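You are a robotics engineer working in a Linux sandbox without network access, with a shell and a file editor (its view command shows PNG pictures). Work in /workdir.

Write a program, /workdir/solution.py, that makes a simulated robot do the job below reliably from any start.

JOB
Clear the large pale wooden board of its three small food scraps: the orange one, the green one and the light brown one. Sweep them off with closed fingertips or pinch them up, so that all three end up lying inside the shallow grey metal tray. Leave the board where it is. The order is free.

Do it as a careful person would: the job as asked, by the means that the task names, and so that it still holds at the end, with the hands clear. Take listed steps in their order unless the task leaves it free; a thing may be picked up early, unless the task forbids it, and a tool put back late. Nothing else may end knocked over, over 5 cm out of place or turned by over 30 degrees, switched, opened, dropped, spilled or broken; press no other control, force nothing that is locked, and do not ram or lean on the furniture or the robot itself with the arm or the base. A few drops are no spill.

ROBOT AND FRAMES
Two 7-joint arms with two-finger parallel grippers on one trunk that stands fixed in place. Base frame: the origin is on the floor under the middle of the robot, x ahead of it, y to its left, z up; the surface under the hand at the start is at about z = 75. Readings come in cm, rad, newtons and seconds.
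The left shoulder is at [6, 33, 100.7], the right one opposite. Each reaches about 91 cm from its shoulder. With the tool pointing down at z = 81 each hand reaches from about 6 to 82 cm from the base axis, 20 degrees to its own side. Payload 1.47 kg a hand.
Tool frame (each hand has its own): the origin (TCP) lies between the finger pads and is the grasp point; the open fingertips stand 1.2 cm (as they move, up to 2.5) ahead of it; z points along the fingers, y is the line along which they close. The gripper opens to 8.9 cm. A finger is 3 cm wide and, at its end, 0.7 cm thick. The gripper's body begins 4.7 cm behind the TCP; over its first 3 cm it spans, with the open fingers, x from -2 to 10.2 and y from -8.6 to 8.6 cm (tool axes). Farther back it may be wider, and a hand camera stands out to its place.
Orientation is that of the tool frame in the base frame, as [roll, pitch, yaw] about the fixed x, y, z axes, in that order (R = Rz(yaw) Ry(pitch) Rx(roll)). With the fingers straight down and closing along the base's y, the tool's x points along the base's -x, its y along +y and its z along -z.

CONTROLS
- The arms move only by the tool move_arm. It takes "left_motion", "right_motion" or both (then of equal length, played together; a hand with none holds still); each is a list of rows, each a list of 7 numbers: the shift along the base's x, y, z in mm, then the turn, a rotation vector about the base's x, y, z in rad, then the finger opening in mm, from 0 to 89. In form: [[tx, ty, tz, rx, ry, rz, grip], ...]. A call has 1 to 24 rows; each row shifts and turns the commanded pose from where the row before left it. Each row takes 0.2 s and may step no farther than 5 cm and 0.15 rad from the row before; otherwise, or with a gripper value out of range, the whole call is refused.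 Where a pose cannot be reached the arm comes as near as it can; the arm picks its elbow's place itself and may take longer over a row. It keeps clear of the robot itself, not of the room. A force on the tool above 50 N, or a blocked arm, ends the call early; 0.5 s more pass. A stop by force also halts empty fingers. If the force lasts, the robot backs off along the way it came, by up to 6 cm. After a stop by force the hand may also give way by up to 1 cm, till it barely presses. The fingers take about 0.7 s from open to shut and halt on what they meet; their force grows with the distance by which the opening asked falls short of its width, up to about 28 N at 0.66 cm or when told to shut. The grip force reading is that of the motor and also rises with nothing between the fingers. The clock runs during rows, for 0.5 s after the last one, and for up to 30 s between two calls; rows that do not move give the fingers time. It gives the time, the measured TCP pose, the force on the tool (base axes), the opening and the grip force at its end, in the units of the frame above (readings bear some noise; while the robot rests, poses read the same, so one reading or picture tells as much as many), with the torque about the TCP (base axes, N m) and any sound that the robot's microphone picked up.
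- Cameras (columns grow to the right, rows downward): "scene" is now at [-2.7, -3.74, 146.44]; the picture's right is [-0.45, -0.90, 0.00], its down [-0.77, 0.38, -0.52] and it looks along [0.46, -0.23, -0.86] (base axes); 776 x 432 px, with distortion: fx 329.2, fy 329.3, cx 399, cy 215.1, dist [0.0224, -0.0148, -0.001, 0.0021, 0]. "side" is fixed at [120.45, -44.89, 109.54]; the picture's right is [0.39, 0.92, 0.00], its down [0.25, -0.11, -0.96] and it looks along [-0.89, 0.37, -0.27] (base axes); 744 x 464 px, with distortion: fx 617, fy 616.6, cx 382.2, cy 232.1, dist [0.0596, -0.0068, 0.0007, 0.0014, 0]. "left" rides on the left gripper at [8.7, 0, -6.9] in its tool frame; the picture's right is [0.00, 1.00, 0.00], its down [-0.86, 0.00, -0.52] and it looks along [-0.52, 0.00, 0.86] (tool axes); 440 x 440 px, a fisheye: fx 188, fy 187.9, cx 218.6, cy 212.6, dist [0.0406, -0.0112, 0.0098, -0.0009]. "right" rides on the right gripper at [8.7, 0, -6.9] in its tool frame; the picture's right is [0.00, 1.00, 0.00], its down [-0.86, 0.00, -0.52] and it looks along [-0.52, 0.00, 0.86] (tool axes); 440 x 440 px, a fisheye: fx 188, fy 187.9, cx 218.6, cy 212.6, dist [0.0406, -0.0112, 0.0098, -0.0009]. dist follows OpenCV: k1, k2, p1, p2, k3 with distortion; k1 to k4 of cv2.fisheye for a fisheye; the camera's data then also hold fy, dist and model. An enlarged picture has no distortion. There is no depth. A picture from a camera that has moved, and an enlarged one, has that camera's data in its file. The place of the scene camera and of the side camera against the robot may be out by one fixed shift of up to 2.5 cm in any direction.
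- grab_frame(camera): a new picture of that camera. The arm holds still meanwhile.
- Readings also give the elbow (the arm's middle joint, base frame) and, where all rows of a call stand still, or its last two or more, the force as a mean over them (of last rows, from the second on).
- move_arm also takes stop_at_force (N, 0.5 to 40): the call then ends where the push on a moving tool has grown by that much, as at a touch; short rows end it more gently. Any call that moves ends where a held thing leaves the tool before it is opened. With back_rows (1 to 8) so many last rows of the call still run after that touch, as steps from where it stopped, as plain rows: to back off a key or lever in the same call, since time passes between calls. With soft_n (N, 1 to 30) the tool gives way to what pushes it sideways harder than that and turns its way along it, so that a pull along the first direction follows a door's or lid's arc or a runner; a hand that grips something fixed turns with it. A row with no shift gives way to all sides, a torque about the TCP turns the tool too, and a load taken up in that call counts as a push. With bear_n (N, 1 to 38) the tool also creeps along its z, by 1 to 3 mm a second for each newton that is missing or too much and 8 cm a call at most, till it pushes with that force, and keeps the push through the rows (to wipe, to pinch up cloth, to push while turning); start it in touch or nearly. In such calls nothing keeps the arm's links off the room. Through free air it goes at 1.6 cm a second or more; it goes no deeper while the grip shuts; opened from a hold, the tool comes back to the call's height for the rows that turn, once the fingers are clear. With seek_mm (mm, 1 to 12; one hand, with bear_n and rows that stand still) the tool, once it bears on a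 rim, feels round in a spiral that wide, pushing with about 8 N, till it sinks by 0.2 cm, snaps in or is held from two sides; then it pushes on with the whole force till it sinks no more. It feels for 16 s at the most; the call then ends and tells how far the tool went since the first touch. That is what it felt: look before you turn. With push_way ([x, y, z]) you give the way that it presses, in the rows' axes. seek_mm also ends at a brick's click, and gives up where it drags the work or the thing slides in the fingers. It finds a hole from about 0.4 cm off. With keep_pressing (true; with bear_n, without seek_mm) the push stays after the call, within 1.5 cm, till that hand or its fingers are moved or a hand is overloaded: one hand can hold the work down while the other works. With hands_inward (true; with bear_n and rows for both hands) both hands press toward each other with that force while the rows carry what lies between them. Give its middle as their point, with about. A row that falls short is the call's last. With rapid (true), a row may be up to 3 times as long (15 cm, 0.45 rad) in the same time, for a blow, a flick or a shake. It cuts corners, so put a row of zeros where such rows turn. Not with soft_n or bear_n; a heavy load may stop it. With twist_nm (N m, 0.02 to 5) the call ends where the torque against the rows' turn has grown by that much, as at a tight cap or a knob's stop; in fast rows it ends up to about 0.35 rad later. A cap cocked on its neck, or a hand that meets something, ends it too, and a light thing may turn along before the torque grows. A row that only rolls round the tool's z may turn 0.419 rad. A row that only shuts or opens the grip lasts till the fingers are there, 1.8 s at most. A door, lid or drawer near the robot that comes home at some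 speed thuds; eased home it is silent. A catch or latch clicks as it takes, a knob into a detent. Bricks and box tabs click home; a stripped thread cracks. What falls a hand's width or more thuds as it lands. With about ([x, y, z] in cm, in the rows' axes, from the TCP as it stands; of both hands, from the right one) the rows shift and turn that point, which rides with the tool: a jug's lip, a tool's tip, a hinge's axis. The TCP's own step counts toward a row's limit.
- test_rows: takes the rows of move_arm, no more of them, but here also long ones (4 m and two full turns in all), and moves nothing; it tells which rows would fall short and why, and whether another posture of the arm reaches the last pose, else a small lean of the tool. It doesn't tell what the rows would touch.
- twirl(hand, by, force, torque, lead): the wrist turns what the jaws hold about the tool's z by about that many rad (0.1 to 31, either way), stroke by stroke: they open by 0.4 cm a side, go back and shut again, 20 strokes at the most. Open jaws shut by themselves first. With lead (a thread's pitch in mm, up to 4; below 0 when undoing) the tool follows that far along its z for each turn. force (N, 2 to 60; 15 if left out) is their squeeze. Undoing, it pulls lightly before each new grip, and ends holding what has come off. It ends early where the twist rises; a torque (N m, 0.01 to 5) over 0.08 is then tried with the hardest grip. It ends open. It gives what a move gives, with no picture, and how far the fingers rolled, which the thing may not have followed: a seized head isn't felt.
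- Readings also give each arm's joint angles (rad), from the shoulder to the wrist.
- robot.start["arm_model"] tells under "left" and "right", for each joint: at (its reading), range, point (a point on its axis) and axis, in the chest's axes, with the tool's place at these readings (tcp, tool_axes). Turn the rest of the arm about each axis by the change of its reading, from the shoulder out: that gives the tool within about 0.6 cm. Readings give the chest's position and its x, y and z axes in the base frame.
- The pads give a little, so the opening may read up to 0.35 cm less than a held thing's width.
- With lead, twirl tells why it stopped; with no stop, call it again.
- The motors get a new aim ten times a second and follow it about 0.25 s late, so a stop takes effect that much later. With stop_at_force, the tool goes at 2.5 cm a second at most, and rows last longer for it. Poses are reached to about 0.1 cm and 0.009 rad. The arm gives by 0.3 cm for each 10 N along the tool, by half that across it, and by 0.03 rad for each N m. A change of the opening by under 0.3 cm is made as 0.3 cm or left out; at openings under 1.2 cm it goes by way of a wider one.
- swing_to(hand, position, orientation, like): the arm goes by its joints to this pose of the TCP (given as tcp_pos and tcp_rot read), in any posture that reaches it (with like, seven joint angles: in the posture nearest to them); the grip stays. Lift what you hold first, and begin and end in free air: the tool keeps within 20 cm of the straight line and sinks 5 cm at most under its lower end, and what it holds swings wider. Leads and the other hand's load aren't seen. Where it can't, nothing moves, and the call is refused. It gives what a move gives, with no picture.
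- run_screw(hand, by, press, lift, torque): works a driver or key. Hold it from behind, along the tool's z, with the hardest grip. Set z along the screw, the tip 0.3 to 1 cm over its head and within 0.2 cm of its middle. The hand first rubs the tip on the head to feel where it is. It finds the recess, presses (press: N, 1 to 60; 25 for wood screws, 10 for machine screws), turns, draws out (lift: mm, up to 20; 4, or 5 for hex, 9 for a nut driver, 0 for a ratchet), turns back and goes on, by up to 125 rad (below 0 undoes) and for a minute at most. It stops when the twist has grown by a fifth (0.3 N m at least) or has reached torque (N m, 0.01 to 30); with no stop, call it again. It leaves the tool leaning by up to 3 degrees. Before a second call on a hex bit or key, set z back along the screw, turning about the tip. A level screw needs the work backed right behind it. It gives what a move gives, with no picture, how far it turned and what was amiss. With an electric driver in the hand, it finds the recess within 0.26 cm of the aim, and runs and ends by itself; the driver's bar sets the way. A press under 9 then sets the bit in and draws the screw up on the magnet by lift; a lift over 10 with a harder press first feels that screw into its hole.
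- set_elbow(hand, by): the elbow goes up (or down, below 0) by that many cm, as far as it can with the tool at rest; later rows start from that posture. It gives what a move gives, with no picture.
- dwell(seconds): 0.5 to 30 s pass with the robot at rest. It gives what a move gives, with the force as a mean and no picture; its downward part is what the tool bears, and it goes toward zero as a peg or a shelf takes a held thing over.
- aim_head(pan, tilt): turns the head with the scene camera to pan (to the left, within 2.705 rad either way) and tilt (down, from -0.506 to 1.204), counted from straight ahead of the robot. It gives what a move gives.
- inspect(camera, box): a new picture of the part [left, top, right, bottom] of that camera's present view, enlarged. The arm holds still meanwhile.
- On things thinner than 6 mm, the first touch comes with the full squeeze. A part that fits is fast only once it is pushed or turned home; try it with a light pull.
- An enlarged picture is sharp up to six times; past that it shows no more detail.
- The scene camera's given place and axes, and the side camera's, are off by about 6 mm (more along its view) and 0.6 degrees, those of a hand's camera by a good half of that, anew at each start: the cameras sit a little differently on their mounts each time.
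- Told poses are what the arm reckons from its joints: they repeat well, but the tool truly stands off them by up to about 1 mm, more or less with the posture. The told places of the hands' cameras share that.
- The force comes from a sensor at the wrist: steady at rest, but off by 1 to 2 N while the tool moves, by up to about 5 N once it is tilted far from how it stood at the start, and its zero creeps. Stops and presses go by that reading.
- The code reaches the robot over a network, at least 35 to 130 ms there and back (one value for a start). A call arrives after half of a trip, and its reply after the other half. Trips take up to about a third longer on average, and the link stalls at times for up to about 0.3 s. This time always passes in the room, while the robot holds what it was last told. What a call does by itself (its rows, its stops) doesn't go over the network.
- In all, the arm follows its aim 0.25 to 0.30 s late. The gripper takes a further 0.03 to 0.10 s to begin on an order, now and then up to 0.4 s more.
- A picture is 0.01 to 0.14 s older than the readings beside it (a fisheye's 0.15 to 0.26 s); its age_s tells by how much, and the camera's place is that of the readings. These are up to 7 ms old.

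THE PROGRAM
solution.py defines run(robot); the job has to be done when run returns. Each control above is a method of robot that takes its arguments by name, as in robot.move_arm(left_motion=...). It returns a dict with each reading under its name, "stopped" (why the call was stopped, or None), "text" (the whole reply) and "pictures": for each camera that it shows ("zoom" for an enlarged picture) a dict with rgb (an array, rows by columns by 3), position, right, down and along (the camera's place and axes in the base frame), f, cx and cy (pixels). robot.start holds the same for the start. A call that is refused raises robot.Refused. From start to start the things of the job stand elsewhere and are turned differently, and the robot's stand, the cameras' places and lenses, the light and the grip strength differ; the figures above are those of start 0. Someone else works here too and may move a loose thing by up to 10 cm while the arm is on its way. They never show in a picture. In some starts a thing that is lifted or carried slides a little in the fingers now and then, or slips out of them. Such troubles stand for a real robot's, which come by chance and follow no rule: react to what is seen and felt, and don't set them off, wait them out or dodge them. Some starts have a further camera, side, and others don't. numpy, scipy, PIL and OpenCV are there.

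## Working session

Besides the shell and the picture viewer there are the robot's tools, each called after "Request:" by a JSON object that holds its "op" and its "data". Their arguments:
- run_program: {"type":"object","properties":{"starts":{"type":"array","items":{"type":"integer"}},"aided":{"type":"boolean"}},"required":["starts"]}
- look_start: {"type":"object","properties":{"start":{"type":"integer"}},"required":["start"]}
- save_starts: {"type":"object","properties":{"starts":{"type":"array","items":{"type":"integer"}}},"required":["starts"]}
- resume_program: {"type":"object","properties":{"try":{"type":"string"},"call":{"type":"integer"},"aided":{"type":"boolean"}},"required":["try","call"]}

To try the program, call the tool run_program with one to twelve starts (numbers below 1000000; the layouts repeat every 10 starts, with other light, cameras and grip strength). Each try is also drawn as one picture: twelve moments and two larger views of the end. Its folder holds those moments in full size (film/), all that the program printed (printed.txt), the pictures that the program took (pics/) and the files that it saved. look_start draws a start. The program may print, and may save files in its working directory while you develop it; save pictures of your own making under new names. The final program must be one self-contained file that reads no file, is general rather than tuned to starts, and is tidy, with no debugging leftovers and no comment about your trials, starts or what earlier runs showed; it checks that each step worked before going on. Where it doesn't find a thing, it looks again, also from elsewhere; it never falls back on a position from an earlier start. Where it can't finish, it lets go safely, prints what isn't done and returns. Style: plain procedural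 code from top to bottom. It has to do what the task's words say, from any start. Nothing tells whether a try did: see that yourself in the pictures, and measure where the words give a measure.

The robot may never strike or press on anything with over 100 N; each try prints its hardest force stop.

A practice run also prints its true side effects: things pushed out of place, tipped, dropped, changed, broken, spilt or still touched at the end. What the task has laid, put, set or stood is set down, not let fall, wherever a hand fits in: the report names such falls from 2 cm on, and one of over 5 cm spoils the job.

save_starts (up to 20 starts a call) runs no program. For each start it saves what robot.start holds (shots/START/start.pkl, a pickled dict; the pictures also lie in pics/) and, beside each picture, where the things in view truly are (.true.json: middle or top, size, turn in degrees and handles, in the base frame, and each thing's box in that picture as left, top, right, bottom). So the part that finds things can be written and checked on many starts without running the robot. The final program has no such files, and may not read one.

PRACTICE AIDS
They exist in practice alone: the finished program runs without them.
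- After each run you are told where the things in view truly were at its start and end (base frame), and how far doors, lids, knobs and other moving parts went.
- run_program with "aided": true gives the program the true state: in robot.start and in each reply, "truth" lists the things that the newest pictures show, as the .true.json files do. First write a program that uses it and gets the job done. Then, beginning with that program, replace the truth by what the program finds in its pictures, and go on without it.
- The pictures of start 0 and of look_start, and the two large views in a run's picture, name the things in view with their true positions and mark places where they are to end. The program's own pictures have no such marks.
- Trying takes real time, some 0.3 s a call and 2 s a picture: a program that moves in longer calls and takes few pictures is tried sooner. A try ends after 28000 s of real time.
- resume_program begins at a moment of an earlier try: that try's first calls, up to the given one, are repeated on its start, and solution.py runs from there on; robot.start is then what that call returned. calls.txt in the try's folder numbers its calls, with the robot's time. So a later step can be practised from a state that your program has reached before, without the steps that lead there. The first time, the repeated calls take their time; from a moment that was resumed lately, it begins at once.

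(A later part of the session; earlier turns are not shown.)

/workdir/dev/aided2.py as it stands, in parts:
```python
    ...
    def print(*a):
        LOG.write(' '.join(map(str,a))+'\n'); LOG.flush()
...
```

Request:
{"op": "run_program", "data": {"starts": [310,311,312,313,314,315,316,317,318,319]}}

```text
start 310: the program ran to its end; ended at 125 s after 71 calls; force stops 0; side effects: none; picture: runs/034_start310/film.png
truly, at the start (base frame, cm): orange peel scrap middle [47.5, 15.5, 78.8], turned 90.0 degrees; cookie sheet middle [47.9, -31.0, 76.0], turned -10.0 degrees; potato scrap middle [52.7, 6.6, 78.7], turned 91.0 degrees; lime scrap middle [59.4, 18.4, 78.7], turned 90.0 degrees; spare shelf board middle [57.5, 10.5, 76.5], turned -180.0 degrees; orange middle [70.3, -27.5, 78.8]; water bill envelope middle [52.0, 48.0, 75.2], turned 96.0 degrees; apple middle [75.0, -20.3, 78.8], turned 90.0 degrees; fruit bowl middle [75.0, -25.0, 78.6], turned 90.0 degrees
truly, at the end (base frame, cm): orange peel scrap middle [41.0, -27.2, 76.2], turned 102.0 degrees; cookie sheet middle [47.9, -31.0, 76.0], turned -10.0 degrees; potato scrap middle [47.8, -23.5, 76.1], turned 77.0 degrees; lime scrap middle [42.5, -19.9, 76.1], turned 83.0 degrees; water bill envelope middle [52.0, 48.0, 75.2], turned 96.0 degrees; junk mail envelope middle [53.0, 62.0, 76.0], turned 94.0 degrees; junk mail envelope middle [53.0, 62.0, 75.6], turned 91.0 degrees; junk mail envelope middle [53.0, 62.0, 75.2], turned 88.0 degrees; junk mail envelope middle [53.0, 75.0, 76.0], turned 94.0 degrees; orange middle [70.3, -27.5, 78.8]; junk mail envelope middle [53.0, 75.0, 75.6], turned 91.0 degrees; calculator 0 key middle [74.3, 44.3, 76.8], slid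 to -0.0 (shut 0.0, open 0.2)
truly, parts that move: calculator 0 key slides from 0 (shut) to 2 (open) mm: -0 at the start, -0 to -0 on the way, -0 at the end; calculator TOTAL key slides from 0 (shut) to 2 (open) mm: -0 at the start, -0 to -0 on the way, -0 at the end; calculator PLUS key slides from 0 (shut) to 2 (open) mm: -0 at the start, -0 to -0 on the way, -0 at the end; calculator MINUS key slides from 0 (shut) to 2 (open) mm: -0 at the start, -0 to -0 on the way, -0 at the end; calculator TIMES key slides from 0 (shut) to 2 (open) mm: -0 at the start, -0 to -0 on the way, -0 at the end; calculator CLEAR key slides from 0 (shut) to 2 (open) mm: -0 at the start, -0 to -0 on the way, -0 at the end; calculator 3 key slides from 0 (shut) to 2 (open) mm: -0 at the start, -0 to -0 on the way, -0 at the end; calculator 6 key slides from 0 (shut) to 2 (open) mm: -0 at the start, -0 to -0 on the way, -0 at the end
The light brown scrap was set down on the tray.
The orange scrap was set down on the tray.
The green scrap was set down on the tray.
Done: the three scraps lie in the tray and the board is clear.

start 311: the program ran to its end; ended at 126 s after 71 calls; force stops 0; side effects: none; picture: runs/034_start311/film.png
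truly, at the start (base frame, cm): orange peel scrap middle [47.5, 20.5, 78.8], turned 90.0 degrees; cookie sheet middle [45.4, -27.8, 76.0], turned 178.0 degrees; potato scrap middle [52.7, 11.6, 78.7], turned 91.0 degrees; lime scrap middle [59.4, 23.4, 78.7], turned 90.0 degrees; spare shelf board middle [57.5, 15.5, 76.5], turned -180.0 degrees; orange middle [70.3, -22.5, 78.8]
truly, at the end (base frame, cm): orange peel scrap middle [43.5, -16.4, 76.2], turned 101.0 degrees; cookie sheet middle [45.4, -27.8, 76.0], turned 178.0 degrees; potato scrap middle [47.0, -21.7, 76.1], turned 64.0 degrees; lime scrap middle [49.9, -16.7, 76.1], turned 82.0 degrees; water bill envelope middle [52.0, 53.0, 75.2], turned 96.0 degrees; junk mail envelope middle [53.0, 67.0, 76.0], turned 94.0 degrees; junk mail envelope middle [53.0, 67.0, 75.6], turned 91.0 degrees; junk mail envelope middle [53.0, 67.0, 75.2], turned 88.0 degrees; calculator 00 key middle [74.3, 46.1, 76.8], slid to -0.0 (shut 0.0, open 0.2)
truly, parts that move: calculator 00 key slides from 0 (shut) to 2 (open) mm: -0 at the start, -0 to -0 on the way, -0 at the end; calculator TOTAL key slides from 0 (shut) to 2 (open) mm: -0 at the start, -0 to -0 on the way, -0 at the end; calculator PLUS key slides from 0 (shut) to 2 (open) mm: -0 at the start, -0 to -0 on the way, -0 at the end; calculator MINUS key slides from 0 (shut) to 2 (open) mm: -0 at the start, -0 to -0 on the way, -0 at the end; calculator TIMES key slides from 0 (shut) to 2 (open) mm: -0 at the start, -0 to -0 on the way, -0 at the end; calculator CLEAR key slides from 0 (shut) to 2 (open) mm: -0 at the start, -0 to -0 on the way, -0 at the end; calculator 3 key slides from 0 (shut) to 2 (open) mm: -0 at the start, -0 to -0 on the way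, -0 at the end; calculator 6 key slides from 0 (shut) to 2 (open) mm: -0 at the start, -0 to -0 on the way, -0 at the end
The light brown scrap was set down on the tray.
The orange scrap was set down on the tray.
The green scrap was set down on the tray.
Done: the three scraps lie in the tray and the board is clear.

start 312: the program ran to its end; ended at 124 s after 71 calls; force stops 0; side effects: none; picture: runs/034_start312/film.png
truly, at the start (base frame, cm): orange peel scrap middle [42.5, 15.5, 78.8], turned 90.0 degrees; cookie sheet middle [43.1, -33.8, 76.0], turned -179.0 degrees; potato scrap middle [47.7, 6.6, 78.7], turned 91.0 degrees; lime scrap middle [54.4, 18.4, 78.7], turned 90.0 degrees; orange middle [65.3, -27.5, 78.8]; spare shelf board middle [52.5, 10.5, 76.5], turned -180.0 degrees; apple middle [70.0, -20.3, 78.8], turned 90.0 degrees; fruit bowl middle [70.0, -25.0, 78.6], turned 90.0 degrees; water bill envelope middle [47.0, 48.0, 75.2], turned 96.0 degrees; apple middle [74.1, -27.3, 78.8], turned -170.0 degrees; calculator TOTAL key middle [69.3, 34.7, 76.8], slid to -0.0 (shut 0.0, open 0.2); calculator TIMES key middle [69.3, 37.9, 76.8], slid to -0.0 (shut 0.0, open 0.2)
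truly, at the end (base frame, cm): orange peel scrap middle [49.4, -22.1, 76.2], turned 98.0 degrees; cookie sheet middle [43.1, -33.8, 76.0], turned -179.0 degrees; potato scrap middle [44.0, -26.2, 76.1], turned 73.0 degrees; lime scrap middle [37.7, -29.2, 76.1], turned 87.0 degrees; water bill envelope middle [47.0, 48.0, 75.2], turned 96.0 degrees; junk mail envelope middle [48.0, 62.0, 76.0], turned 94.0 degrees; junk mail envelope middle [48.0, 62.0, 75.6], turned 91.0 degrees; junk mail envelope middle [48.0, 62.0, 75.2], turned 88.0 degrees; calculator 0 key middle [69.3, 44.3, 76.8], slid to -0.0 (shut 0.0, open 0.2); orange middle [65.3, -27.5, 78.8]; calculator 00 key middle [69.3, 41.1, 76.8], slid to -0.0 (shut 0.0, open 0.2); calculator TIMES key middle [69.3, 37.9, 76.8], slid to -0.0 (shut 0.0, open 0.2); calculator TOTAL key middle [69.3, 34.7, 76.8], slid to -0.0 (shut 0.0, open 0.2); calculator 1 key middle [72.0, 44.3, 76.8], slid to -0.0 (shut 0.0, open 0.2); calculator 2 key middle [72.0, 41.1, 76.8], slid to -0.0 (shut 0.0, open 0.2); junk mail envelope middle [48.0, 75.0, 76.0], turned 94.0 degrees
truly, parts that move: calculator TOTAL key slides from 0 (shut) to 2 (open) mm: -0 at the start, -0 to -0 on the way, -0 at the end; calculator TIMES key slides from 0 (shut) to 2 (open) mm: -0 at the start, -0 to -0 on the way, -0 at the end; calculator 0 key slides from 0 (shut) to 2 (open) mm: -0 at the start, -0 to -0 on the way, -0 at the end; calculator 00 key slides from 0 (shut) to 2 (open) mm: -0 at the start, -0 to -0 on the way, -0 at the end; calculator 1 key slides from 0 (shut) to 2 (open) mm: -0 at the start, -0 to -0 on the way, -0 at the end; calculator 2 key slides from 0 (shut) to 2 (open) mm: -0 at the start, -0 to -0 on the way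, -0 at the end; calculator PLUS key slides from 0 (shut) to 2 (open) mm: -0 at the start, -0 to -0 on the way, -0 at the end; calculator MINUS key slides from 0 (shut) to 2 (open) mm: -0 at the start, -0 to -0 on the way, -0 at the end
The light brown scrap was set down on the tray.
The orange scrap was set down on the tray.
The green scrap was set down on the tray.
Done: the three scraps lie in the tray and the board is clear.

start 313: the program ran to its end; ended at 118 s after 71 calls; force stops 0; side effects: none; picture: runs/034_start313/film.png
truly, at the start (base frame, cm): orange peel scrap middle [42.5, 25.5, 78.8], turned 90.0 degrees; cookie sheet middle [43.3, -23.9, 76.0], turned 9.0 degrees; potato scrap middle [47.7, 16.6, 78.7], turned 91.0 degrees; lime scrap middle [54.4, 28.4, 78.7], turned 90.0 degrees; water bill envelope middle [47.0, 58.0, 75.2], turned 96.0 degrees; calculator TOTAL key middle [69.3, 44.7, 76.8], slid to -0.0 (shut 0.0, open 0.2); calculator TIMES key middle [69.3, 47.9, 76.8], slid to -0.0 (shut 0.0, open 0.2); calculator 00 key middle [69.3, 51.1, 76.8], slid to -0.0 (shut 0.0, open 0.2); spare shelf board middle [52.5, 20.5, 76.5], turned -180.0 degrees; calculator PLUS key middle [72.0, 44.7, 76.8], slid to -0.0 (shut 0.0, open 0.2); calculator 0 key middle [69.3, 54.3, 76.8], slid to -0.0 (shut 0.0, open 0.2); calculator 3 key middle [72.0, 47.9, 76.8], slid to -0.0 (shut 0.0, open 0.2); calculator 2 key middle [72.0, 51.1, 76.8], slid to -0.0 (shut 0.0, open 0.2); calculator MINUS key middle [74.7, 44.7, 76.8], slid to -0.0 (shut 0.0, open 0.2); calculator 1 key middle [72.0, 54.3, 76.8], slid to -0.0 (shut 0.0, open 0.2); calculator 6 key middle [74.7, 47.9, 76.8], slid to -0.0 (shut 0.0, open 0.2)
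truly, at the end (base frame, cm): orange peel scrap middle [41.4, -12.8, 76.2], turned 88.0 degrees; cookie sheet middle [43.3, -23.9, 76.0], turned 9.0 degrees; potato scrap middle [45.1, -17.4, 76.1], turned 70.0 degrees; lime scrap middle [48.4, -12.1, 76.1], turned 86.0 degrees; water bill envelope middle [47.0, 58.0, 75.2], turned 96.0 degrees; calculator TOTAL key middle [69.3, 44.7, 76.8], slid to -0.0 (shut 0.0, open 0.2); calculator TIMES key middle [69.3, 47.9, 76.8], slid to -0.0 (shut 0.0, open 0.2); junk mail envelope middle [48.0, 72.0, 76.0], turned 94.0 degrees; calculator 00 key middle [69.3, 51.1, 76.8], slid to -0.0 (shut 0.0, open 0.2); spare shelf board middle [52.5, 20.5, 76.5], turned -180.0 degrees; junk mail envelope middle [48.0, 72.0, 75.6], turned 91.0 degrees; calculator 0 key middle [69.3, 54.3, 76.8], slid to -0.0 (shut 0.0, open 0.2); junk mail envelope middle [48.0, 72.0, 75.2], turned 88.0 degrees; calculator PLUS key middle [72.0, 44.7, 76.8], slid to -0.0 (shut 0.0, open 0.2); calculator 3 key middle [72.0, 47.9, 76.8], slid to -0.0 (shut 0.0, open 0.2); calculator 2 key middle [72.0, 51.1, 76.8], slid to -0.0 (shut 0.0, open 0.2)
truly, parts that move: calculator TOTAL key slides from 0 (shut) to 2 (open) mm: -0 at the start, -0 to -0 on the way, -0 at the end; calculator TIMES key slides from 0 (shut) to 2 (open) mm: -0 at the start, -0 to -0 on the way, -0 at the end; calculator 00 key slides from 0 (shut) to 2 (open) mm: -0 at the start, -0 to -0 on the way, -0 at the end; calculator PLUS key slides from 0 (shut) to 2 (open) mm: -0 at the start, -0 to -0 on the way, -0 at the end; calculator 0 key slides from 0 (shut) to 2 (open) mm: -0 at the start, -0 to -0 on the way, -0 at the end; calculator 3 key slides from 0 (shut) to 2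 (open) mm: -0 at the start, -0 to -0 on the way, -0 at the end; calculator 2 key slides from 0 (shut) to 2 (open) mm: -0 at the start, -0 to -0 on the way, -0 at the end; calculator MINUS key slides from 0 (shut) to 2 (open) mm: -0 at the start, -0 to -0 on the way, -0 at the end
The light brown scrap was set down on the tray.
The orange scrap was set down on the tray.
The green scrap was set down on the tray.
Done: the three scraps lie in the tray and the board is clear.

start 314: the program ran to its end; ended at 126 s after 71 calls; force stops 0; side effects: none; picture: runs/034_start314/film.png
truly, at the start (base frame, cm): orange peel scrap middle [42.5, 20.5, 78.8], turned 90.0 degrees; cookie sheet middle [42.6, -26.2, 76.0], turned 9.0 degrees; potato scrap middle [47.7, 11.6, 78.7], turned 91.0 degrees; lime scrap middle [54.4, 23.4, 78.7], turned 90.0 degrees; orange middle [65.3, -22.5, 78.8]; apple middle [70.0, -15.3, 78.8], turned 90.0 degrees; fruit bowl middle [70.0, -20.0, 78.6], turned 90.0 degrees; apple middle [74.1, -22.3, 78.8], turned -170.0 degrees; spare shelf board middle [52.5, 15.5, 76.5], turned -180.0 degrees; water bill envelope middle [47.0, 53.0, 75.2], turned 96.0 degrees
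truly, at the end (base frame, cm): orange peel scrap middle [39.7, -19.6, 76.2], turned 96.0 degrees; cookie sheet middle [42.6, -26.2, 76.0], turned 9.0 degrees; potato scrap middle [45.2, -19.4, 76.1], turned 68.0 degrees; lime scrap middle [43.8, -26.4, 76.1], turned 82.0 degrees; water bill envelope middle [47.0, 53.0, 75.2], turned 96.0 degrees; junk mail envelope middle [48.0, 67.0, 76.0], turned 94.0 degrees; junk mail envelope middle [48.0, 67.0, 75.6], turned 91.0 degrees; junk mail envelope middle [48.0, 67.0, 75.2], turned 88.0 degrees; calculator 00 key middle [69.3, 46.1, 76.8], slid to -0.0 (shut 0.0, open 0.2); calculator TIMES key middle [69.3, 42.9, 76.8], slid to -0.0 (shut 0.0, open 0.2); calculator 0 key middle [69.3, 49.3, 76.8], slid to -0.0 (shut 0.0, open 0.2); calculator TOTAL key middle [69.3, 39.7, 76.8], slid to -0.0 (shut 0.0, open 0.2); calculator 2 key middle [72.0, 46.1, 76.8], slid to -0.0 (shut 0.0, open 0.2); calculator 3 key middle [72.0, 42.9, 76.8], slid to -0.0 (shut 0.0, open 0.2); calculator 1 key middle [72.0, 49.3, 76.8], slid to -0.0 (shut 0.0, open 0.2); calculator PLUS key middle [72.0, 39.7, 76.8], slid to -0.0 (shut 0.0, open 0.2)
truly, parts that move: calculator 00 key slides from 0 (shut) to 2 (open) mm: -0 at the start, -0 to -0 on the way, -0 at the end; calculator TIMES key slides from 0 (shut) to 2 (open) mm: -0 at the start, -0 to -0 on the way, -0 at the end; calculator 0 key slides from 0 (shut) to 2 (open) mm: -0 at the start, -0 to -0 on the way, -0 at the end; calculator TOTAL key slides from 0 (shut) to 2 (open) mm: -0 at the start, -0 to -0 on the way, -0 at the end; calculator 2 key slides from 0 (shut) to 2 (open) mm: -0 at the start, -0 to -0 on the way, -0 at the end; calculator 3 key slides from 0 (shut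) to 2 (open) mm: -0 at the start, -0 to -0 on the way, -0 at the end; calculator 1 key slides from 0 (shut) to 2 (open) mm: -0 at the start, -0 to -0 on the way, -0 at the end; calculator PLUS key slides from 0 (shut) to 2 (open) mm: -0 at the start, -0 to -0 on the way, -0 at the end
The light brown scrap was set down on the tray.
The orange scrap was set down on the tray.
The green scrap was set down on the tray.
Done: the three scraps lie in the tray and the board is clear.

start 315: the program ran to its end; ended at 127 s after 71 calls; force stops 0; side effects: none; picture: runs/034_start315/film.png
truly, at the start (base frame, cm): orange peel scrap middle [37.5, 20.5, 78.8], turned 90.0 degrees; cookie sheet middle [38.9, -27.7, 76.0], turned -89.0 degrees; potato scrap middle [42.7, 11.6, 78.7], turned 91.0 degrees; lime scrap middle [49.4, 23.4, 78.7], turned 90.0 degrees; orange middle [60.3, -22.5, 78.8]; apple middle [65.0, -15.3, 78.8], turned 90.0 degrees; fruit bowl middle [65.0, -20.0, 78.6], turned 90.0 degrees; spare shelf board middle [47.5, 15.5, 76.5], turned -180.0 degrees; apple middle [69.1, -22.4, 78.8], turned -170.0 degrees; calculator TOTAL key middle [64.3, 39.7, 76.8], slid to -0.0 (shut 0.0, open 0.2); water bill envelope middle [42.0, 53.0, 75.2], turned 96.0 degrees; calculator TIMES key middle [64.3, 42.9, 76.8], slid to -0.0 (shut 0.0, open 0.2); calculator PLUS key middle [67.0, 39.7, 76.8], slid to -0.0 (shut 0.0, open 0.2); calculator 00 key middle [64.3, 46.1, 76.8], slid to -0.0 (shut 0.0, open 0.2); calculator 3 key middle [67.0, 42.9, 76.8], slid to -0.0 (shut 0.0, open 0.2); calculator 0 key middle [64.3, 49.3, 76.8], slid to -0.0 (shut 0.0, open 0.2)
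truly, at the end (base frame, cm): orange peel scrap middle [34.0, -22.2, 76.2], turned 100.0 degrees; cookie sheet middle [38.9, -27.7, 76.0], turned -89.0 degrees; potato scrap middle [40.4, -21.9, 76.1], turned 81.0 degrees; lime scrap middle [47.2, -22.1, 76.1], turned 84.0 degrees; water bill envelope middle [42.0, 53.0, 75.2], turned 96.0 degrees; junk mail envelope middle [43.0, 67.0, 76.0], turned 94.0 degrees; calculator 00 key middle [64.3, 46.1, 76.8], slid to -0.0 (shut 0.0, open 0.2); calculator TIMES key middle [64.3, 42.9, 76.8], slid to -0.0 (shut 0.0, open 0.2); calculator 0 key middle [64.3, 49.3, 76.8], slid to -0.0 (shut 0.0, open 0.2); junk mail envelope middle [43.0, 67.0, 75.6], turned 91.0 degrees; calculator TOTAL key middle [64.3, 39.7, 76.8], slid to -0.0 (shut 0.0, open 0.2); junk mail envelope middle [43.0, 67.0, 75.2], turned 88.0 degrees; calculator 2 key middle [67.0, 46.1, 76.8], slid to -0.0 (shut 0.0, open 0.2); calculator 3 key middle [67.0, 42.9, 76.8], slid to -0.0 (shut 0.0, open 0.2); calculator 1 key middle [67.0, 49.3, 76.8], slid to -0.0 (shut 0.0, open 0.2); calculator PLUS key middle [67.0, 39.7, 76.8], slid to -0.0 (shut 0.0, open 0.2)
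truly, parts that move: calculator TOTAL key slides from 0 (shut) to 2 (open) mm: -0 at the start, -0 to -0 on the way, -0 at the end; calculator TIMES key slides from 0 (shut) to 2 (open) mm: -0 at the start, -0 to -0 on the way, -0 at the end; calculator PLUS key slides from 0 (shut) to 2 (open) mm: -0 at the start, -0 to -0 on the way, -0 at the end; calculator 00 key slides from 0 (shut) to 2 (open) mm: -0 at the start, -0 to -0 on the way, -0 at the end; calculator 3 key slides from 0 (shut) to 2 (open) mm: -0 at the start, -0 to -0 on the way, -0 at the end; calculator 0 key slides from 0 (shut) to 2 (open) mm: -0 at the start, -0 to -0 on the way, -0 at the end; calculator 2 key slides from 0 (shut) to 2 (open) mm: -0 at the start, -0 to -0 on the way, -0 at the end; calculator MINUS key slides from 0 (shut) to 2 (open) mm: -0 at the start, -0 to -0 on the way, -0 at the end
The light brown scrap was set down on the tray.
The orange scrap was set down on the tray.
The green scrap was set down on the tray.
Done: the three scraps lie in the tray and the board is clear.

start 316: the program ran to its end; ended at 128 s after 71 calls; force stops 0; side effects: none; picture: runs/034_start316/film.png
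truly, at the start (base frame, cm): orange peel scrap middle [42.5, 20.5, 78.8], turned 90.0 degrees; cookie sheet middle [42.3, -28.9, 76.0], turned 2.0 degrees; potato scrap middle [47.7, 11.6, 78.7], turned 91.0 degrees; lime scrap middle [54.4, 23.4, 78.7], turned 90.0 degrees; orange middle [65.3, -22.5, 78.8]; apple middle [70.0, -15.3, 78.8], turned 90.0 degrees; fruit bowl middle [70.0, -20.0, 78.6], turned 90.0 degrees; apple middle [74.1, -22.4, 78.8], turned -170.0 degrees; junk mail envelope middle [48.0, 67.0, 76.0], turned 94.0 degrees; junk mail envelope middle [48.0, 67.0, 75.6], turned 91.0 degrees; junk mail envelope middle [48.0, 67.0, 75.2], turned 88.0 degrees; spare shelf board middle [52.5, 15.5, 76.5], turned -180.0 degrees; water bill envelope middle [47.0, 53.0, 75.2], turned 96.0 degrees; junk mail envelope middle [48.0, 80.0, 76.0], turned 94.0 degrees; junk mail envelope middle [48.0, 80.0, 75.6], turned 91.0 degrees; junk mail envelope middle [48.0, 80.0, 75.2], turned 88.0 degrees
truly, at the end (base frame, cm): orange peel scrap middle [37.3, -20.4, 76.2], turned 93.0 degrees; cookie sheet middle [42.3, -28.9, 76.0], turned 3.0 degrees; potato scrap middle [44.1, -22.1, 76.1], turned 69.0 degrees; lime scrap middle [39.6, -27.1, 76.1], turned 84.0 degrees; water bill envelope middle [47.0, 53.0, 75.2], turned 96.0 degrees; junk mail envelope middle [48.0, 67.0, 76.0], turned 94.0 degrees; junk mail envelope middle [48.0, 67.0, 75.6], turned 91.0 degrees; junk mail envelope middle [48.0, 67.0, 75.2], turned 88.0 degrees; calculator 00 key middle [69.3, 46.1, 76.8], slid to -0.0 (shut 0.0, open 0.2); calculator TIMES key middle [69.3, 42.9, 76.8], slid to -0.0 (shut 0.0, open 0.2); calculator 0 key middle [69.3, 49.3, 76.8], slid to -0.0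 (shut 0.0, open 0.2); calculator TOTAL key middle [69.3, 39.7, 76.8], slid to -0.0 (shut 0.0, open 0.2); calculator 2 key middle [72.0, 46.1, 76.8], slid to -0.0 (shut 0.0, open 0.2); calculator 3 key middle [72.0, 42.9, 76.8], slid to -0.0 (shut 0.0, open 0.2); calculator 1 key middle [72.0, 49.3, 76.8], slid to -0.0 (shut 0.0, open 0.2); calculator PLUS key middle [72.0, 39.7, 76.8], slid to -0.0 (shut 0.0, open 0.2)
truly, parts that move: calculator 00 key slides from 0 (shut) to 2 (open) mm: -0 at the start, -0 to -0 on the way, -0 at the end; calculator TIMES key slides from 0 (shut) to 2 (open) mm: -0 at the start, -0 to -0 on the way, -0 at the end; calculator 0 key slides from 0 (shut) to 2 (open) mm: -0 at the start, -0 to -0 on the way, -0 at the end; calculator TOTAL key slides from 0 (shut) to 2 (open) mm: -0 at the start, -0 to -0 on the way, -0 at the end; calculator 2 key slides from 0 (shut) to 2 (open) mm: -0 at the start, -0 to -0 on the way, -0 at the end; calculator 3 key slides from 0 (shut) to 2 (open) mm: -0 at the start, -0 to -0 on the way, -0 at the end; calculator 1 key slides from 0 (shut) to 2 (open) mm: -0 at the start, -0 to -0 on the way, -0 at the end; calculator PLUS key slides from 0 (shut) to 2 (open) mm: -0 at the start, -0 to -0 on the way, -0 at the end
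The light brown scrap was set down on the tray.
The orange scrap was set down on the tray.
The green scrap was set down on the tray.
Done: the three scraps lie in the tray and the board is clear.

start 317: the program ran to its end; ended at 126 s after 71 calls; force stops 0; side effects: none; picture: runs/034_start317/film.png
truly, at the start (base frame, cm): orange peel scrap middle [42.5, 20.5, 78.8], turned 90.0 degrees; cookie sheet middle [42.7, -28.3, 76.0], turned 16.0 degrees; potato scrap middle [47.7, 11.6, 78.7], turned 91.0 degrees; lime scrap middle [54.4, 23.4, 78.7], turned 90.0 degrees; spare shelf board middle [52.5, 15.5, 76.5], turned -180.0 degrees; orange middle [65.3, -22.5, 78.8]; apple middle [70.0, -15.3, 78.8], turned 90.0 degrees; fruit bowl middle [70.0, -20.0, 78.6], turned 90.0 degrees; calculator TOTAL key middle [69.3, 39.7, 76.8], slid to -0.0 (shut 0.0, open 0.2); water bill envelope middle [47.0, 53.0, 75.2], turned 96.0 degrees; calculator TIMES key middle [69.3, 42.9, 76.8], slid to -0.0 (shut 0.0, open 0.2); apple middle [74.1, -22.4, 78.8], turned -170.0 degrees; calculator PLUS key middle [72.0, 39.7, 76.8], slid to -0.0 (shut 0.0, open 0.2); calculator 00 key middle [69.3, 46.1, 76.8], slid to -0.0 (shut 0.0, open 0.2); calculator 3 key middle [72.0, 42.9, 76.8], slid to -0.0 (shut 0.0, open 0.2); calculator MINUS key middle [74.7, 39.7, 76.8], slid to -0.0 (shut 0.0, open 0.2)
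truly, at the end (base frame, cm): orange peel scrap middle [43.1, -26.5, 76.2], turned 98.0 degrees; cookie sheet middle [42.7, -28.3, 76.0], turned 15.0 degrees; potato scrap middle [44.2, -20.5, 76.1], turned 79.0 degrees; lime scrap middle [37.7, -20.7, 76.1], turned 83.0 degrees; water bill envelope middle [47.0, 53.0, 75.2], turned 96.0 degrees; junk mail envelope middle [48.0, 67.0, 76.0], turned 94.0 degrees; junk mail envelope middle [48.0, 67.0, 75.6], turned 91.0 degrees; junk mail envelope middle [48.0, 67.0, 75.2], turned 88.0 degrees; calculator 00 key middle [69.3, 46.1, 76.8], slid to -0.0 (shut 0.0, open 0.2); calculator 0 key middle [69.3, 49.3, 76.8], slid to -0.0 (shut 0.0, open 0.2); calculator TIMES key middle [69.3, 42.9, 76.8], slid to -0.0 (shut 0.0, open 0.2); calculator TOTAL key middle [69.3, 39.7, 76.8], slid to -0.0 (shut 0.0, open 0.2); calculator 2 key middle [72.0, 46.1, 76.8], slid to -0.0 (shut 0.0, open 0.2); calculator 1 key middle [72.0, 49.3, 76.8], slid to -0.0 (shut 0.0, open 0.2); calculator 3 key middle [72.0, 42.9, 76.8], slid to -0.0 (shut 0.0, open 0.2); calculator PLUS key middle [72.0, 39.7, 76.8], slid to -0.0 (shut 0.0, open 0.2)
truly, parts that move: calculator TOTAL key slides from 0 (shut) to 2 (open) mm: -0 at the start, -0 to -0 on the way, -0 at the end; calculator TIMES key slides from 0 (shut) to 2 (open) mm: -0 at the start, -0 to -0 on the way, -0 at the end; calculator PLUS key slides from 0 (shut) to 2 (open) mm: -0 at the start, -0 to -0 on the way, -0 at the end; calculator 00 key slides from 0 (shut) to 2 (open) mm: -0 at the start, -0 to -0 on the way, -0 at the end; calculator 3 key slides from 0 (shut) to 2 (open) mm: -0 at the start, -0 to -0 on the way, -0 at the end; calculator MINUS key slides from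 0 (shut) to 2 (open) mm: -0 at the start, -0 to -0 on the way, -0 at the end; calculator 2 key slides from 0 (shut) to 2 (open) mm: -0 at the start, -0 to -0 on the way, -0 at the end; calculator 0 key slides from 0 (shut) to 2 (open) mm: -0 at the start, -0 to -0 on the way, -0 at the end
The light brown scrap was set down on the tray.
The orange scrap was set down on the tray.
The green scrap was set down on the tray.
Done: the three scraps lie in the tray and the board is clear.

start 318: the program ran to its end; ended at 127 s after 71 calls; force stops 0; side effects: none; picture: runs/034_start318/film.png
truly, at the start (base frame, cm): orange peel scrap middle [37.5, 15.5, 78.8], turned 90.0 degrees; cookie sheet middle [35.7, -32.5, 76.0], turned -177.0 degrees; potato scrap middle [42.7, 6.6, 78.7], turned 91.0 degrees; lime scrap middle [49.4, 18.4, 78.7], turned 90.0 degrees; spare shelf board middle [47.5, 10.5, 76.5], turned -180.0 degrees; orange middle [60.3, -27.5, 78.8]; apple middle [65.0, -20.3, 78.8], turned 90.0 degrees; calculator TOTAL key middle [64.3, 34.7, 76.8], slid to -0.0 (shut 0.0, open 0.2); fruit bowl middle [65.0, -25.0, 78.6], turned 90.0 degrees; calculator TIMES key middle [64.3, 37.9, 76.8], slid to -0.0 (shut 0.0, open 0.2); calculator PLUS key middle [67.0, 34.7, 76.8], slid to -0.0 (shut 0.0, open 0.2); water bill envelope middle [42.0, 48.0, 75.2], turned 96.0 degrees; apple middle [69.1, -27.3, 78.8], turned -170.0 degrees; calculator 3 key middle [67.0, 37.9, 76.8], slid to -0.0 (shut 0.0, open 0.2); calculator 00 key middle [64.3, 41.1, 76.8], slid to -0.0 (shut 0.0, open 0.2); calculator MINUS key middle [69.7, 34.7, 76.8], slid to -0.0 (shut 0.0, open 0.2)
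truly, at the end (base frame, cm): orange peel scrap middle [40.1, -20.1, 76.2], turned 95.0 degrees; cookie sheet middle [35.7, -32.5, 76.0], turned -177.0 degrees; potato scrap middle [37.0, -25.9, 76.1], turned 71.0 degrees; lime scrap middle [31.6, -21.6, 76.1], turned 83.0 degrees; water bill envelope middle [42.0, 48.0, 75.2], turned 96.0 degrees; junk mail envelope middle [43.0, 62.0, 76.0], turned 94.0 degrees; junk mail envelope middle [43.0, 62.0, 75.6], turned 91.0 degrees; junk mail envelope middle [43.0, 62.0, 75.2], turned 88.0 degrees; calculator 0 key middle [64.3, 44.3, 76.8], slid to -0.0 (shut 0.0, open 0.2); calculator 00 key middle [64.3, 41.1, 76.8], slid to -0.0 (shut 0.0, open 0.2); orange middle [60.3, -27.5, 78.8]; calculator TIMES key middle [64.3, 37.9, 76.8], slid to -0.0 (shut 0.0, open 0.2); calculator TOTAL key middle [64.3, 34.7, 76.8], slid to -0.0 (shut 0.0, open 0.2); calculator 1 key middle [67.0, 44.3, 76.8], slid to -0.0 (shut 0.0, open 0.2); calculator 2 key middle [67.0, 41.1, 76.8], slid to -0.0 (shut 0.0, open 0.2); calculator 3 key middle [67.0, 37.9, 76.8], slid to -0.0 (shut 0.0, open 0.2)
truly, parts that move: calculator TOTAL key slides from 0 (shut) to 2 (open) mm: -0 at the start, -0 to -0 on the way, -0 at the end; calculator TIMES key slides from 0 (shut) to 2 (open) mm: -0 at the start, -0 to -0 on the way, -0 at the end; calculator PLUS key slides from 0 (shut) to 2 (open) mm: -0 at the start, -0 to -0 on the way, -0 at the end; calculator 3 key slides from 0 (shut) to 2 (open) mm: -0 at the start, -0 to -0 on the way, -0 at the end; calculator 00 key slides from 0 (shut) to 2 (open) mm: -0 at the start, -0 to -0 on the way, -0 at the end; calculator MINUS key slides from 0 (shut) to 2 (open) mm: -0 at the start, -0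 to -0 on the way, -0 at the end; calculator 2 key slides from 0 (shut) to 2 (open) mm: -0 at the start, -0 to -0 on the way, -0 at the end; calculator 6 key slides from 0 (shut) to 2 (open) mm: -0 at the start, -0 to -0 on the way, -0 at the end
The light brown scrap was set down on the tray.
The orange scrap was set down on the tray.
The green scrap was set down on the tray.
Done: the three scraps lie in the tray and the board is clear.

start 319: the program ran to its end; ended at 129 s after 71 calls; force stops 0; side effects: none; picture: runs/034_start319/film.png
truly, at the start (base frame, cm): orange peel scrap middle [42.5, 15.5, 78.8], turned 90.0 degrees; cookie sheet middle [42.9, -32.9, 76.0], turned -11.0 degrees; potato scrap middle [47.7, 6.6, 78.7], turned 91.0 degrees; lime scrap middle [54.4, 18.4, 78.7], turned 90.0 degrees; orange middle [65.3, -27.5, 78.8]; spare shelf board middle [52.5, 10.5, 76.5], turned -180.0 degrees; apple middle [70.0, -20.3, 78.8], turned 90.0 degrees; fruit bowl middle [70.0, -25.0, 78.6], turned 90.0 degrees; apple middle [74.1, -27.4, 78.8], turned -170.0 degrees; water bill envelope middle [47.0, 48.0, 75.2], turned 96.0 degrees; calculator TOTAL key middle [69.3, 34.7, 76.8], slid to -0.0 (shut 0.0, open 0.2); calculator TIMES key middle [69.3, 37.9, 76.8], slid to -0.0 (shut 0.0, open 0.2); calculator PLUS key middle [72.0, 34.7, 76.8], slid to -0.0 (shut 0.0, open 0.2); calculator 00 key middle [69.3, 41.1, 76.8], slid to -0.0 (shut 0.0, open 0.2)
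truly, at the end (base frame, cm): orange peel scrap middle [39.1, -29.0, 76.2], turned 99.0 degrees; cookie sheet middle [42.9, -32.9, 76.0], turned -11.0 degrees; potato scrap middle [44.8, -25.6, 76.1], turned 77.0 degrees; lime scrap middle [39.9, -23.3, 76.1], turned 83.0 degrees; water bill envelope middle [47.0, 48.0, 75.2], turned 96.0 degrees; junk mail envelope middle [48.0, 62.0, 76.0], turned 94.0 degrees; junk mail envelope middle [48.0, 62.0, 75.6], turned 91.0 degrees; junk mail envelope middle [48.0, 62.0, 75.2], turned 88.0 degrees; orange middle [65.3, -27.5, 78.8]; calculator 0 key middle [69.3, 44.3, 76.8], slid to -0.0 (shut 0.0, open 0.2); calculator 00 key middle [69.3, 41.1, 76.8], slid to -0.0 (shut 0.0, open 0.2); calculator TIMES key middle [69.3, 37.9, 76.8], slid to -0.0 (shut 0.0, open 0.2); calculator TOTAL key middle [69.3, 34.7, 76.8], slid to -0.0 (shut 0.0, open 0.2); calculator 1 key middle [72.0, 44.3, 76.8], slid to -0.0 (shut 0.0, open 0.2); junk mail envelope middle [48.0, 75.0, 76.0], turned 94.0 degrees; calculator 2 key middle [72.0, 41.1, 76.8], slid to -0.0 (shut 0.0, open 0.2)
truly, parts that move: calculator TOTAL key slides from 0 (shut) to 2 (open) mm: -0 at the start, -0 to -0 on the way, -0 at the end; calculator TIMES key slides from 0 (shut) to 2 (open) mm: -0 at the start, -0 to -0 on the way, -0 at the end; calculator PLUS key slides from 0 (shut) to 2 (open) mm: -0 at the start, -0 to -0 on the way, -0 at the end; calculator 00 key slides from 0 (shut) to 2 (open) mm: -0 at the start, -0 to -0 on the way, -0 at the end; calculator 0 key slides from 0 (shut) to 2 (open) mm: -0 at the start, -0 to -0 on the way, -0 at the end; calculator 1 key slides from 0 (shut) to 2 (open) mm: -0 at the start, -0 to -0 on the way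, -0 at the end; calculator 2 key slides from 0 (shut) to 2 (open) mm: -0 at the start, -0 to -0 on the way, -0 at the end; calculator MINUS key slides from 0 (shut) to 2 (open) mm: -0 at the start, -0 to -0 on the way, -0 at the end
The light brown scrap was set down on the tray.
The orange scrap was set down on the tray.
The green scrap was set down on the tray.
Done: the three scraps lie in the tray and the board is clear.
```

```bash
cd /workdir; python3 - <<'E'
import numpy as np
D={310:((47.9,-31.0,-10),[(41.0,-27.2),(47.8,-23.5),(42.5,-19.9)]),
311:((45.4,-27.8,178),[(43.5,-16.4),(47.0,-21.7),(49.9,-16.7)]),
312:((43.1,-33.8,-179),[(49.4,-22.1),(44.0,-26.2),(37.7,-29.2)]),
313:((43.3,-23.9,9),[(41.4,-12.8),(45.1,-17.4),(48.4,-12.1)]),
314:((42.6,-26.2,9),[(39.7,-19.6),(45.2,-19.4),(43.8,-26.4)]),
315:((38.9,-27.7,-89),[(34.0,-22.2),(40.4,-21.9),(47.2,-22.1)]),
316:((42.3,-28.9,3),[(37.3,-20.4),(44.1,-22.1),(39.6,-27.1)]),
317:((42.7,-28.3,15),[(43.1,-26.5),(44.2,-20.5),(37.7,-20.7)]),
318:((35.7,-32.5,-177),[(40.1,-20.1),(37.0,-25.9),(31.6,-21.6)]),
319:((42.9,-32.9,-11),[(39.1,-29.0),(44.8,-25.6),(39.9,-23.3)])}
for k,((x,y,a),P) in D.items():
    a=np.radians(a);A=np.array([[np.cos(a),np.sin(a)],[-np.sin(a),np.cos(a)]])
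    L=(np.array(P)-[x,y])@A.T
    print(k,(np.array([23.5,33.6])/2-abs(L)).min(1).round(1))
E
cmp solution.py dev/master.py && echo final-is-master
```

```text
310 [4.3 9.4 4.5]
311 [ 5.5 10.4  5.5]
312 [5.2 9.2 6.4]
313 [5.5 9.  4.9]
314 [ 9.8  8.1 10.6]
315 [6.2 6.  6.3]
316 [7.2 9.6 9.1]
317 [10.9  8.3  8.2]
318 [ 4.6 10.1  5.7]
319 [7.3 9.3 7. ]
final-is-master
```

View /workdir/runs/034_start313/film.png

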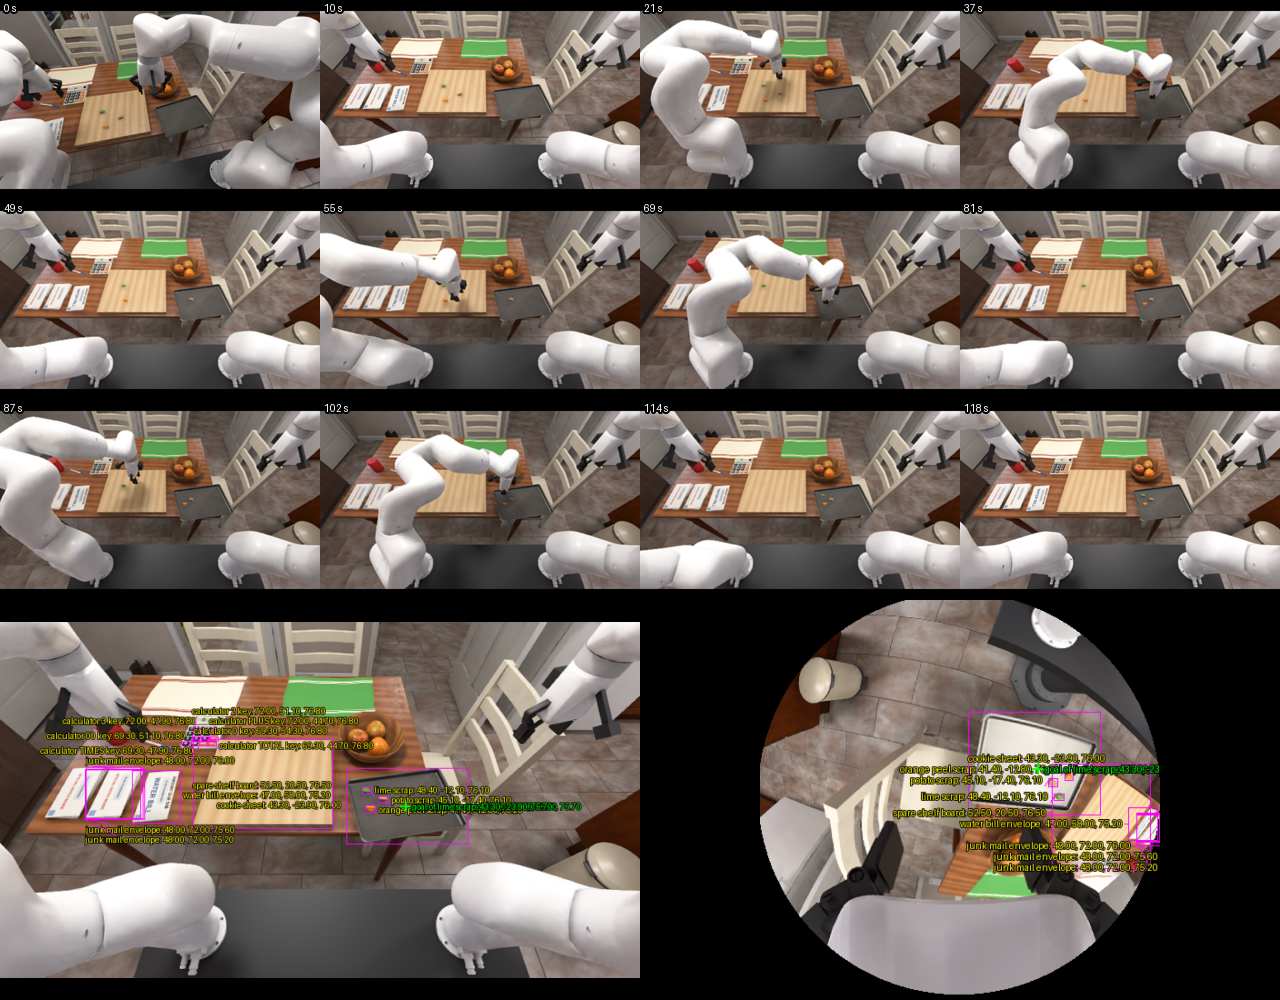

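View /workdir/runs/034_start318/film.png

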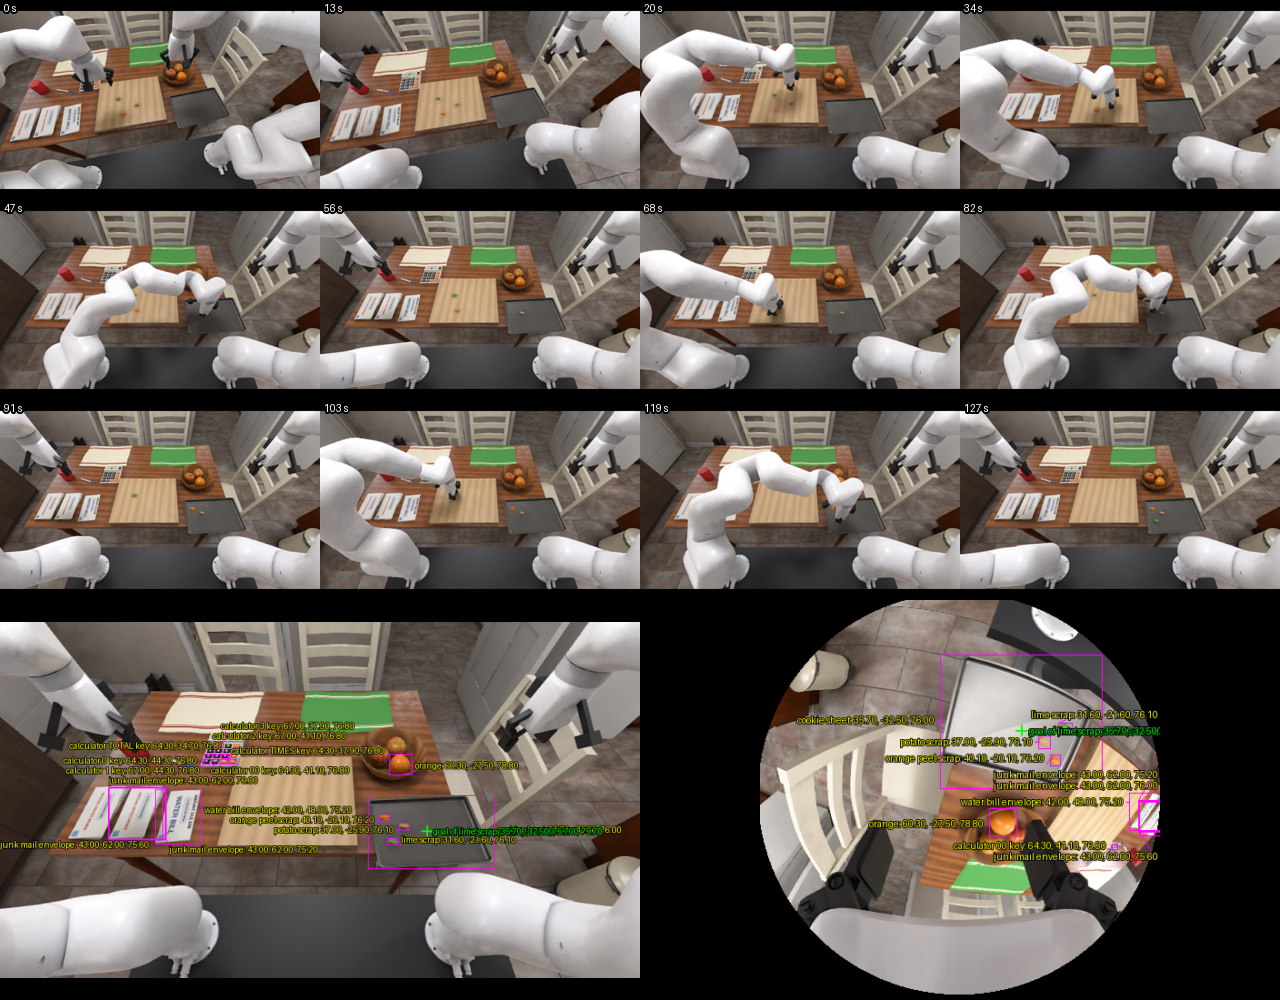

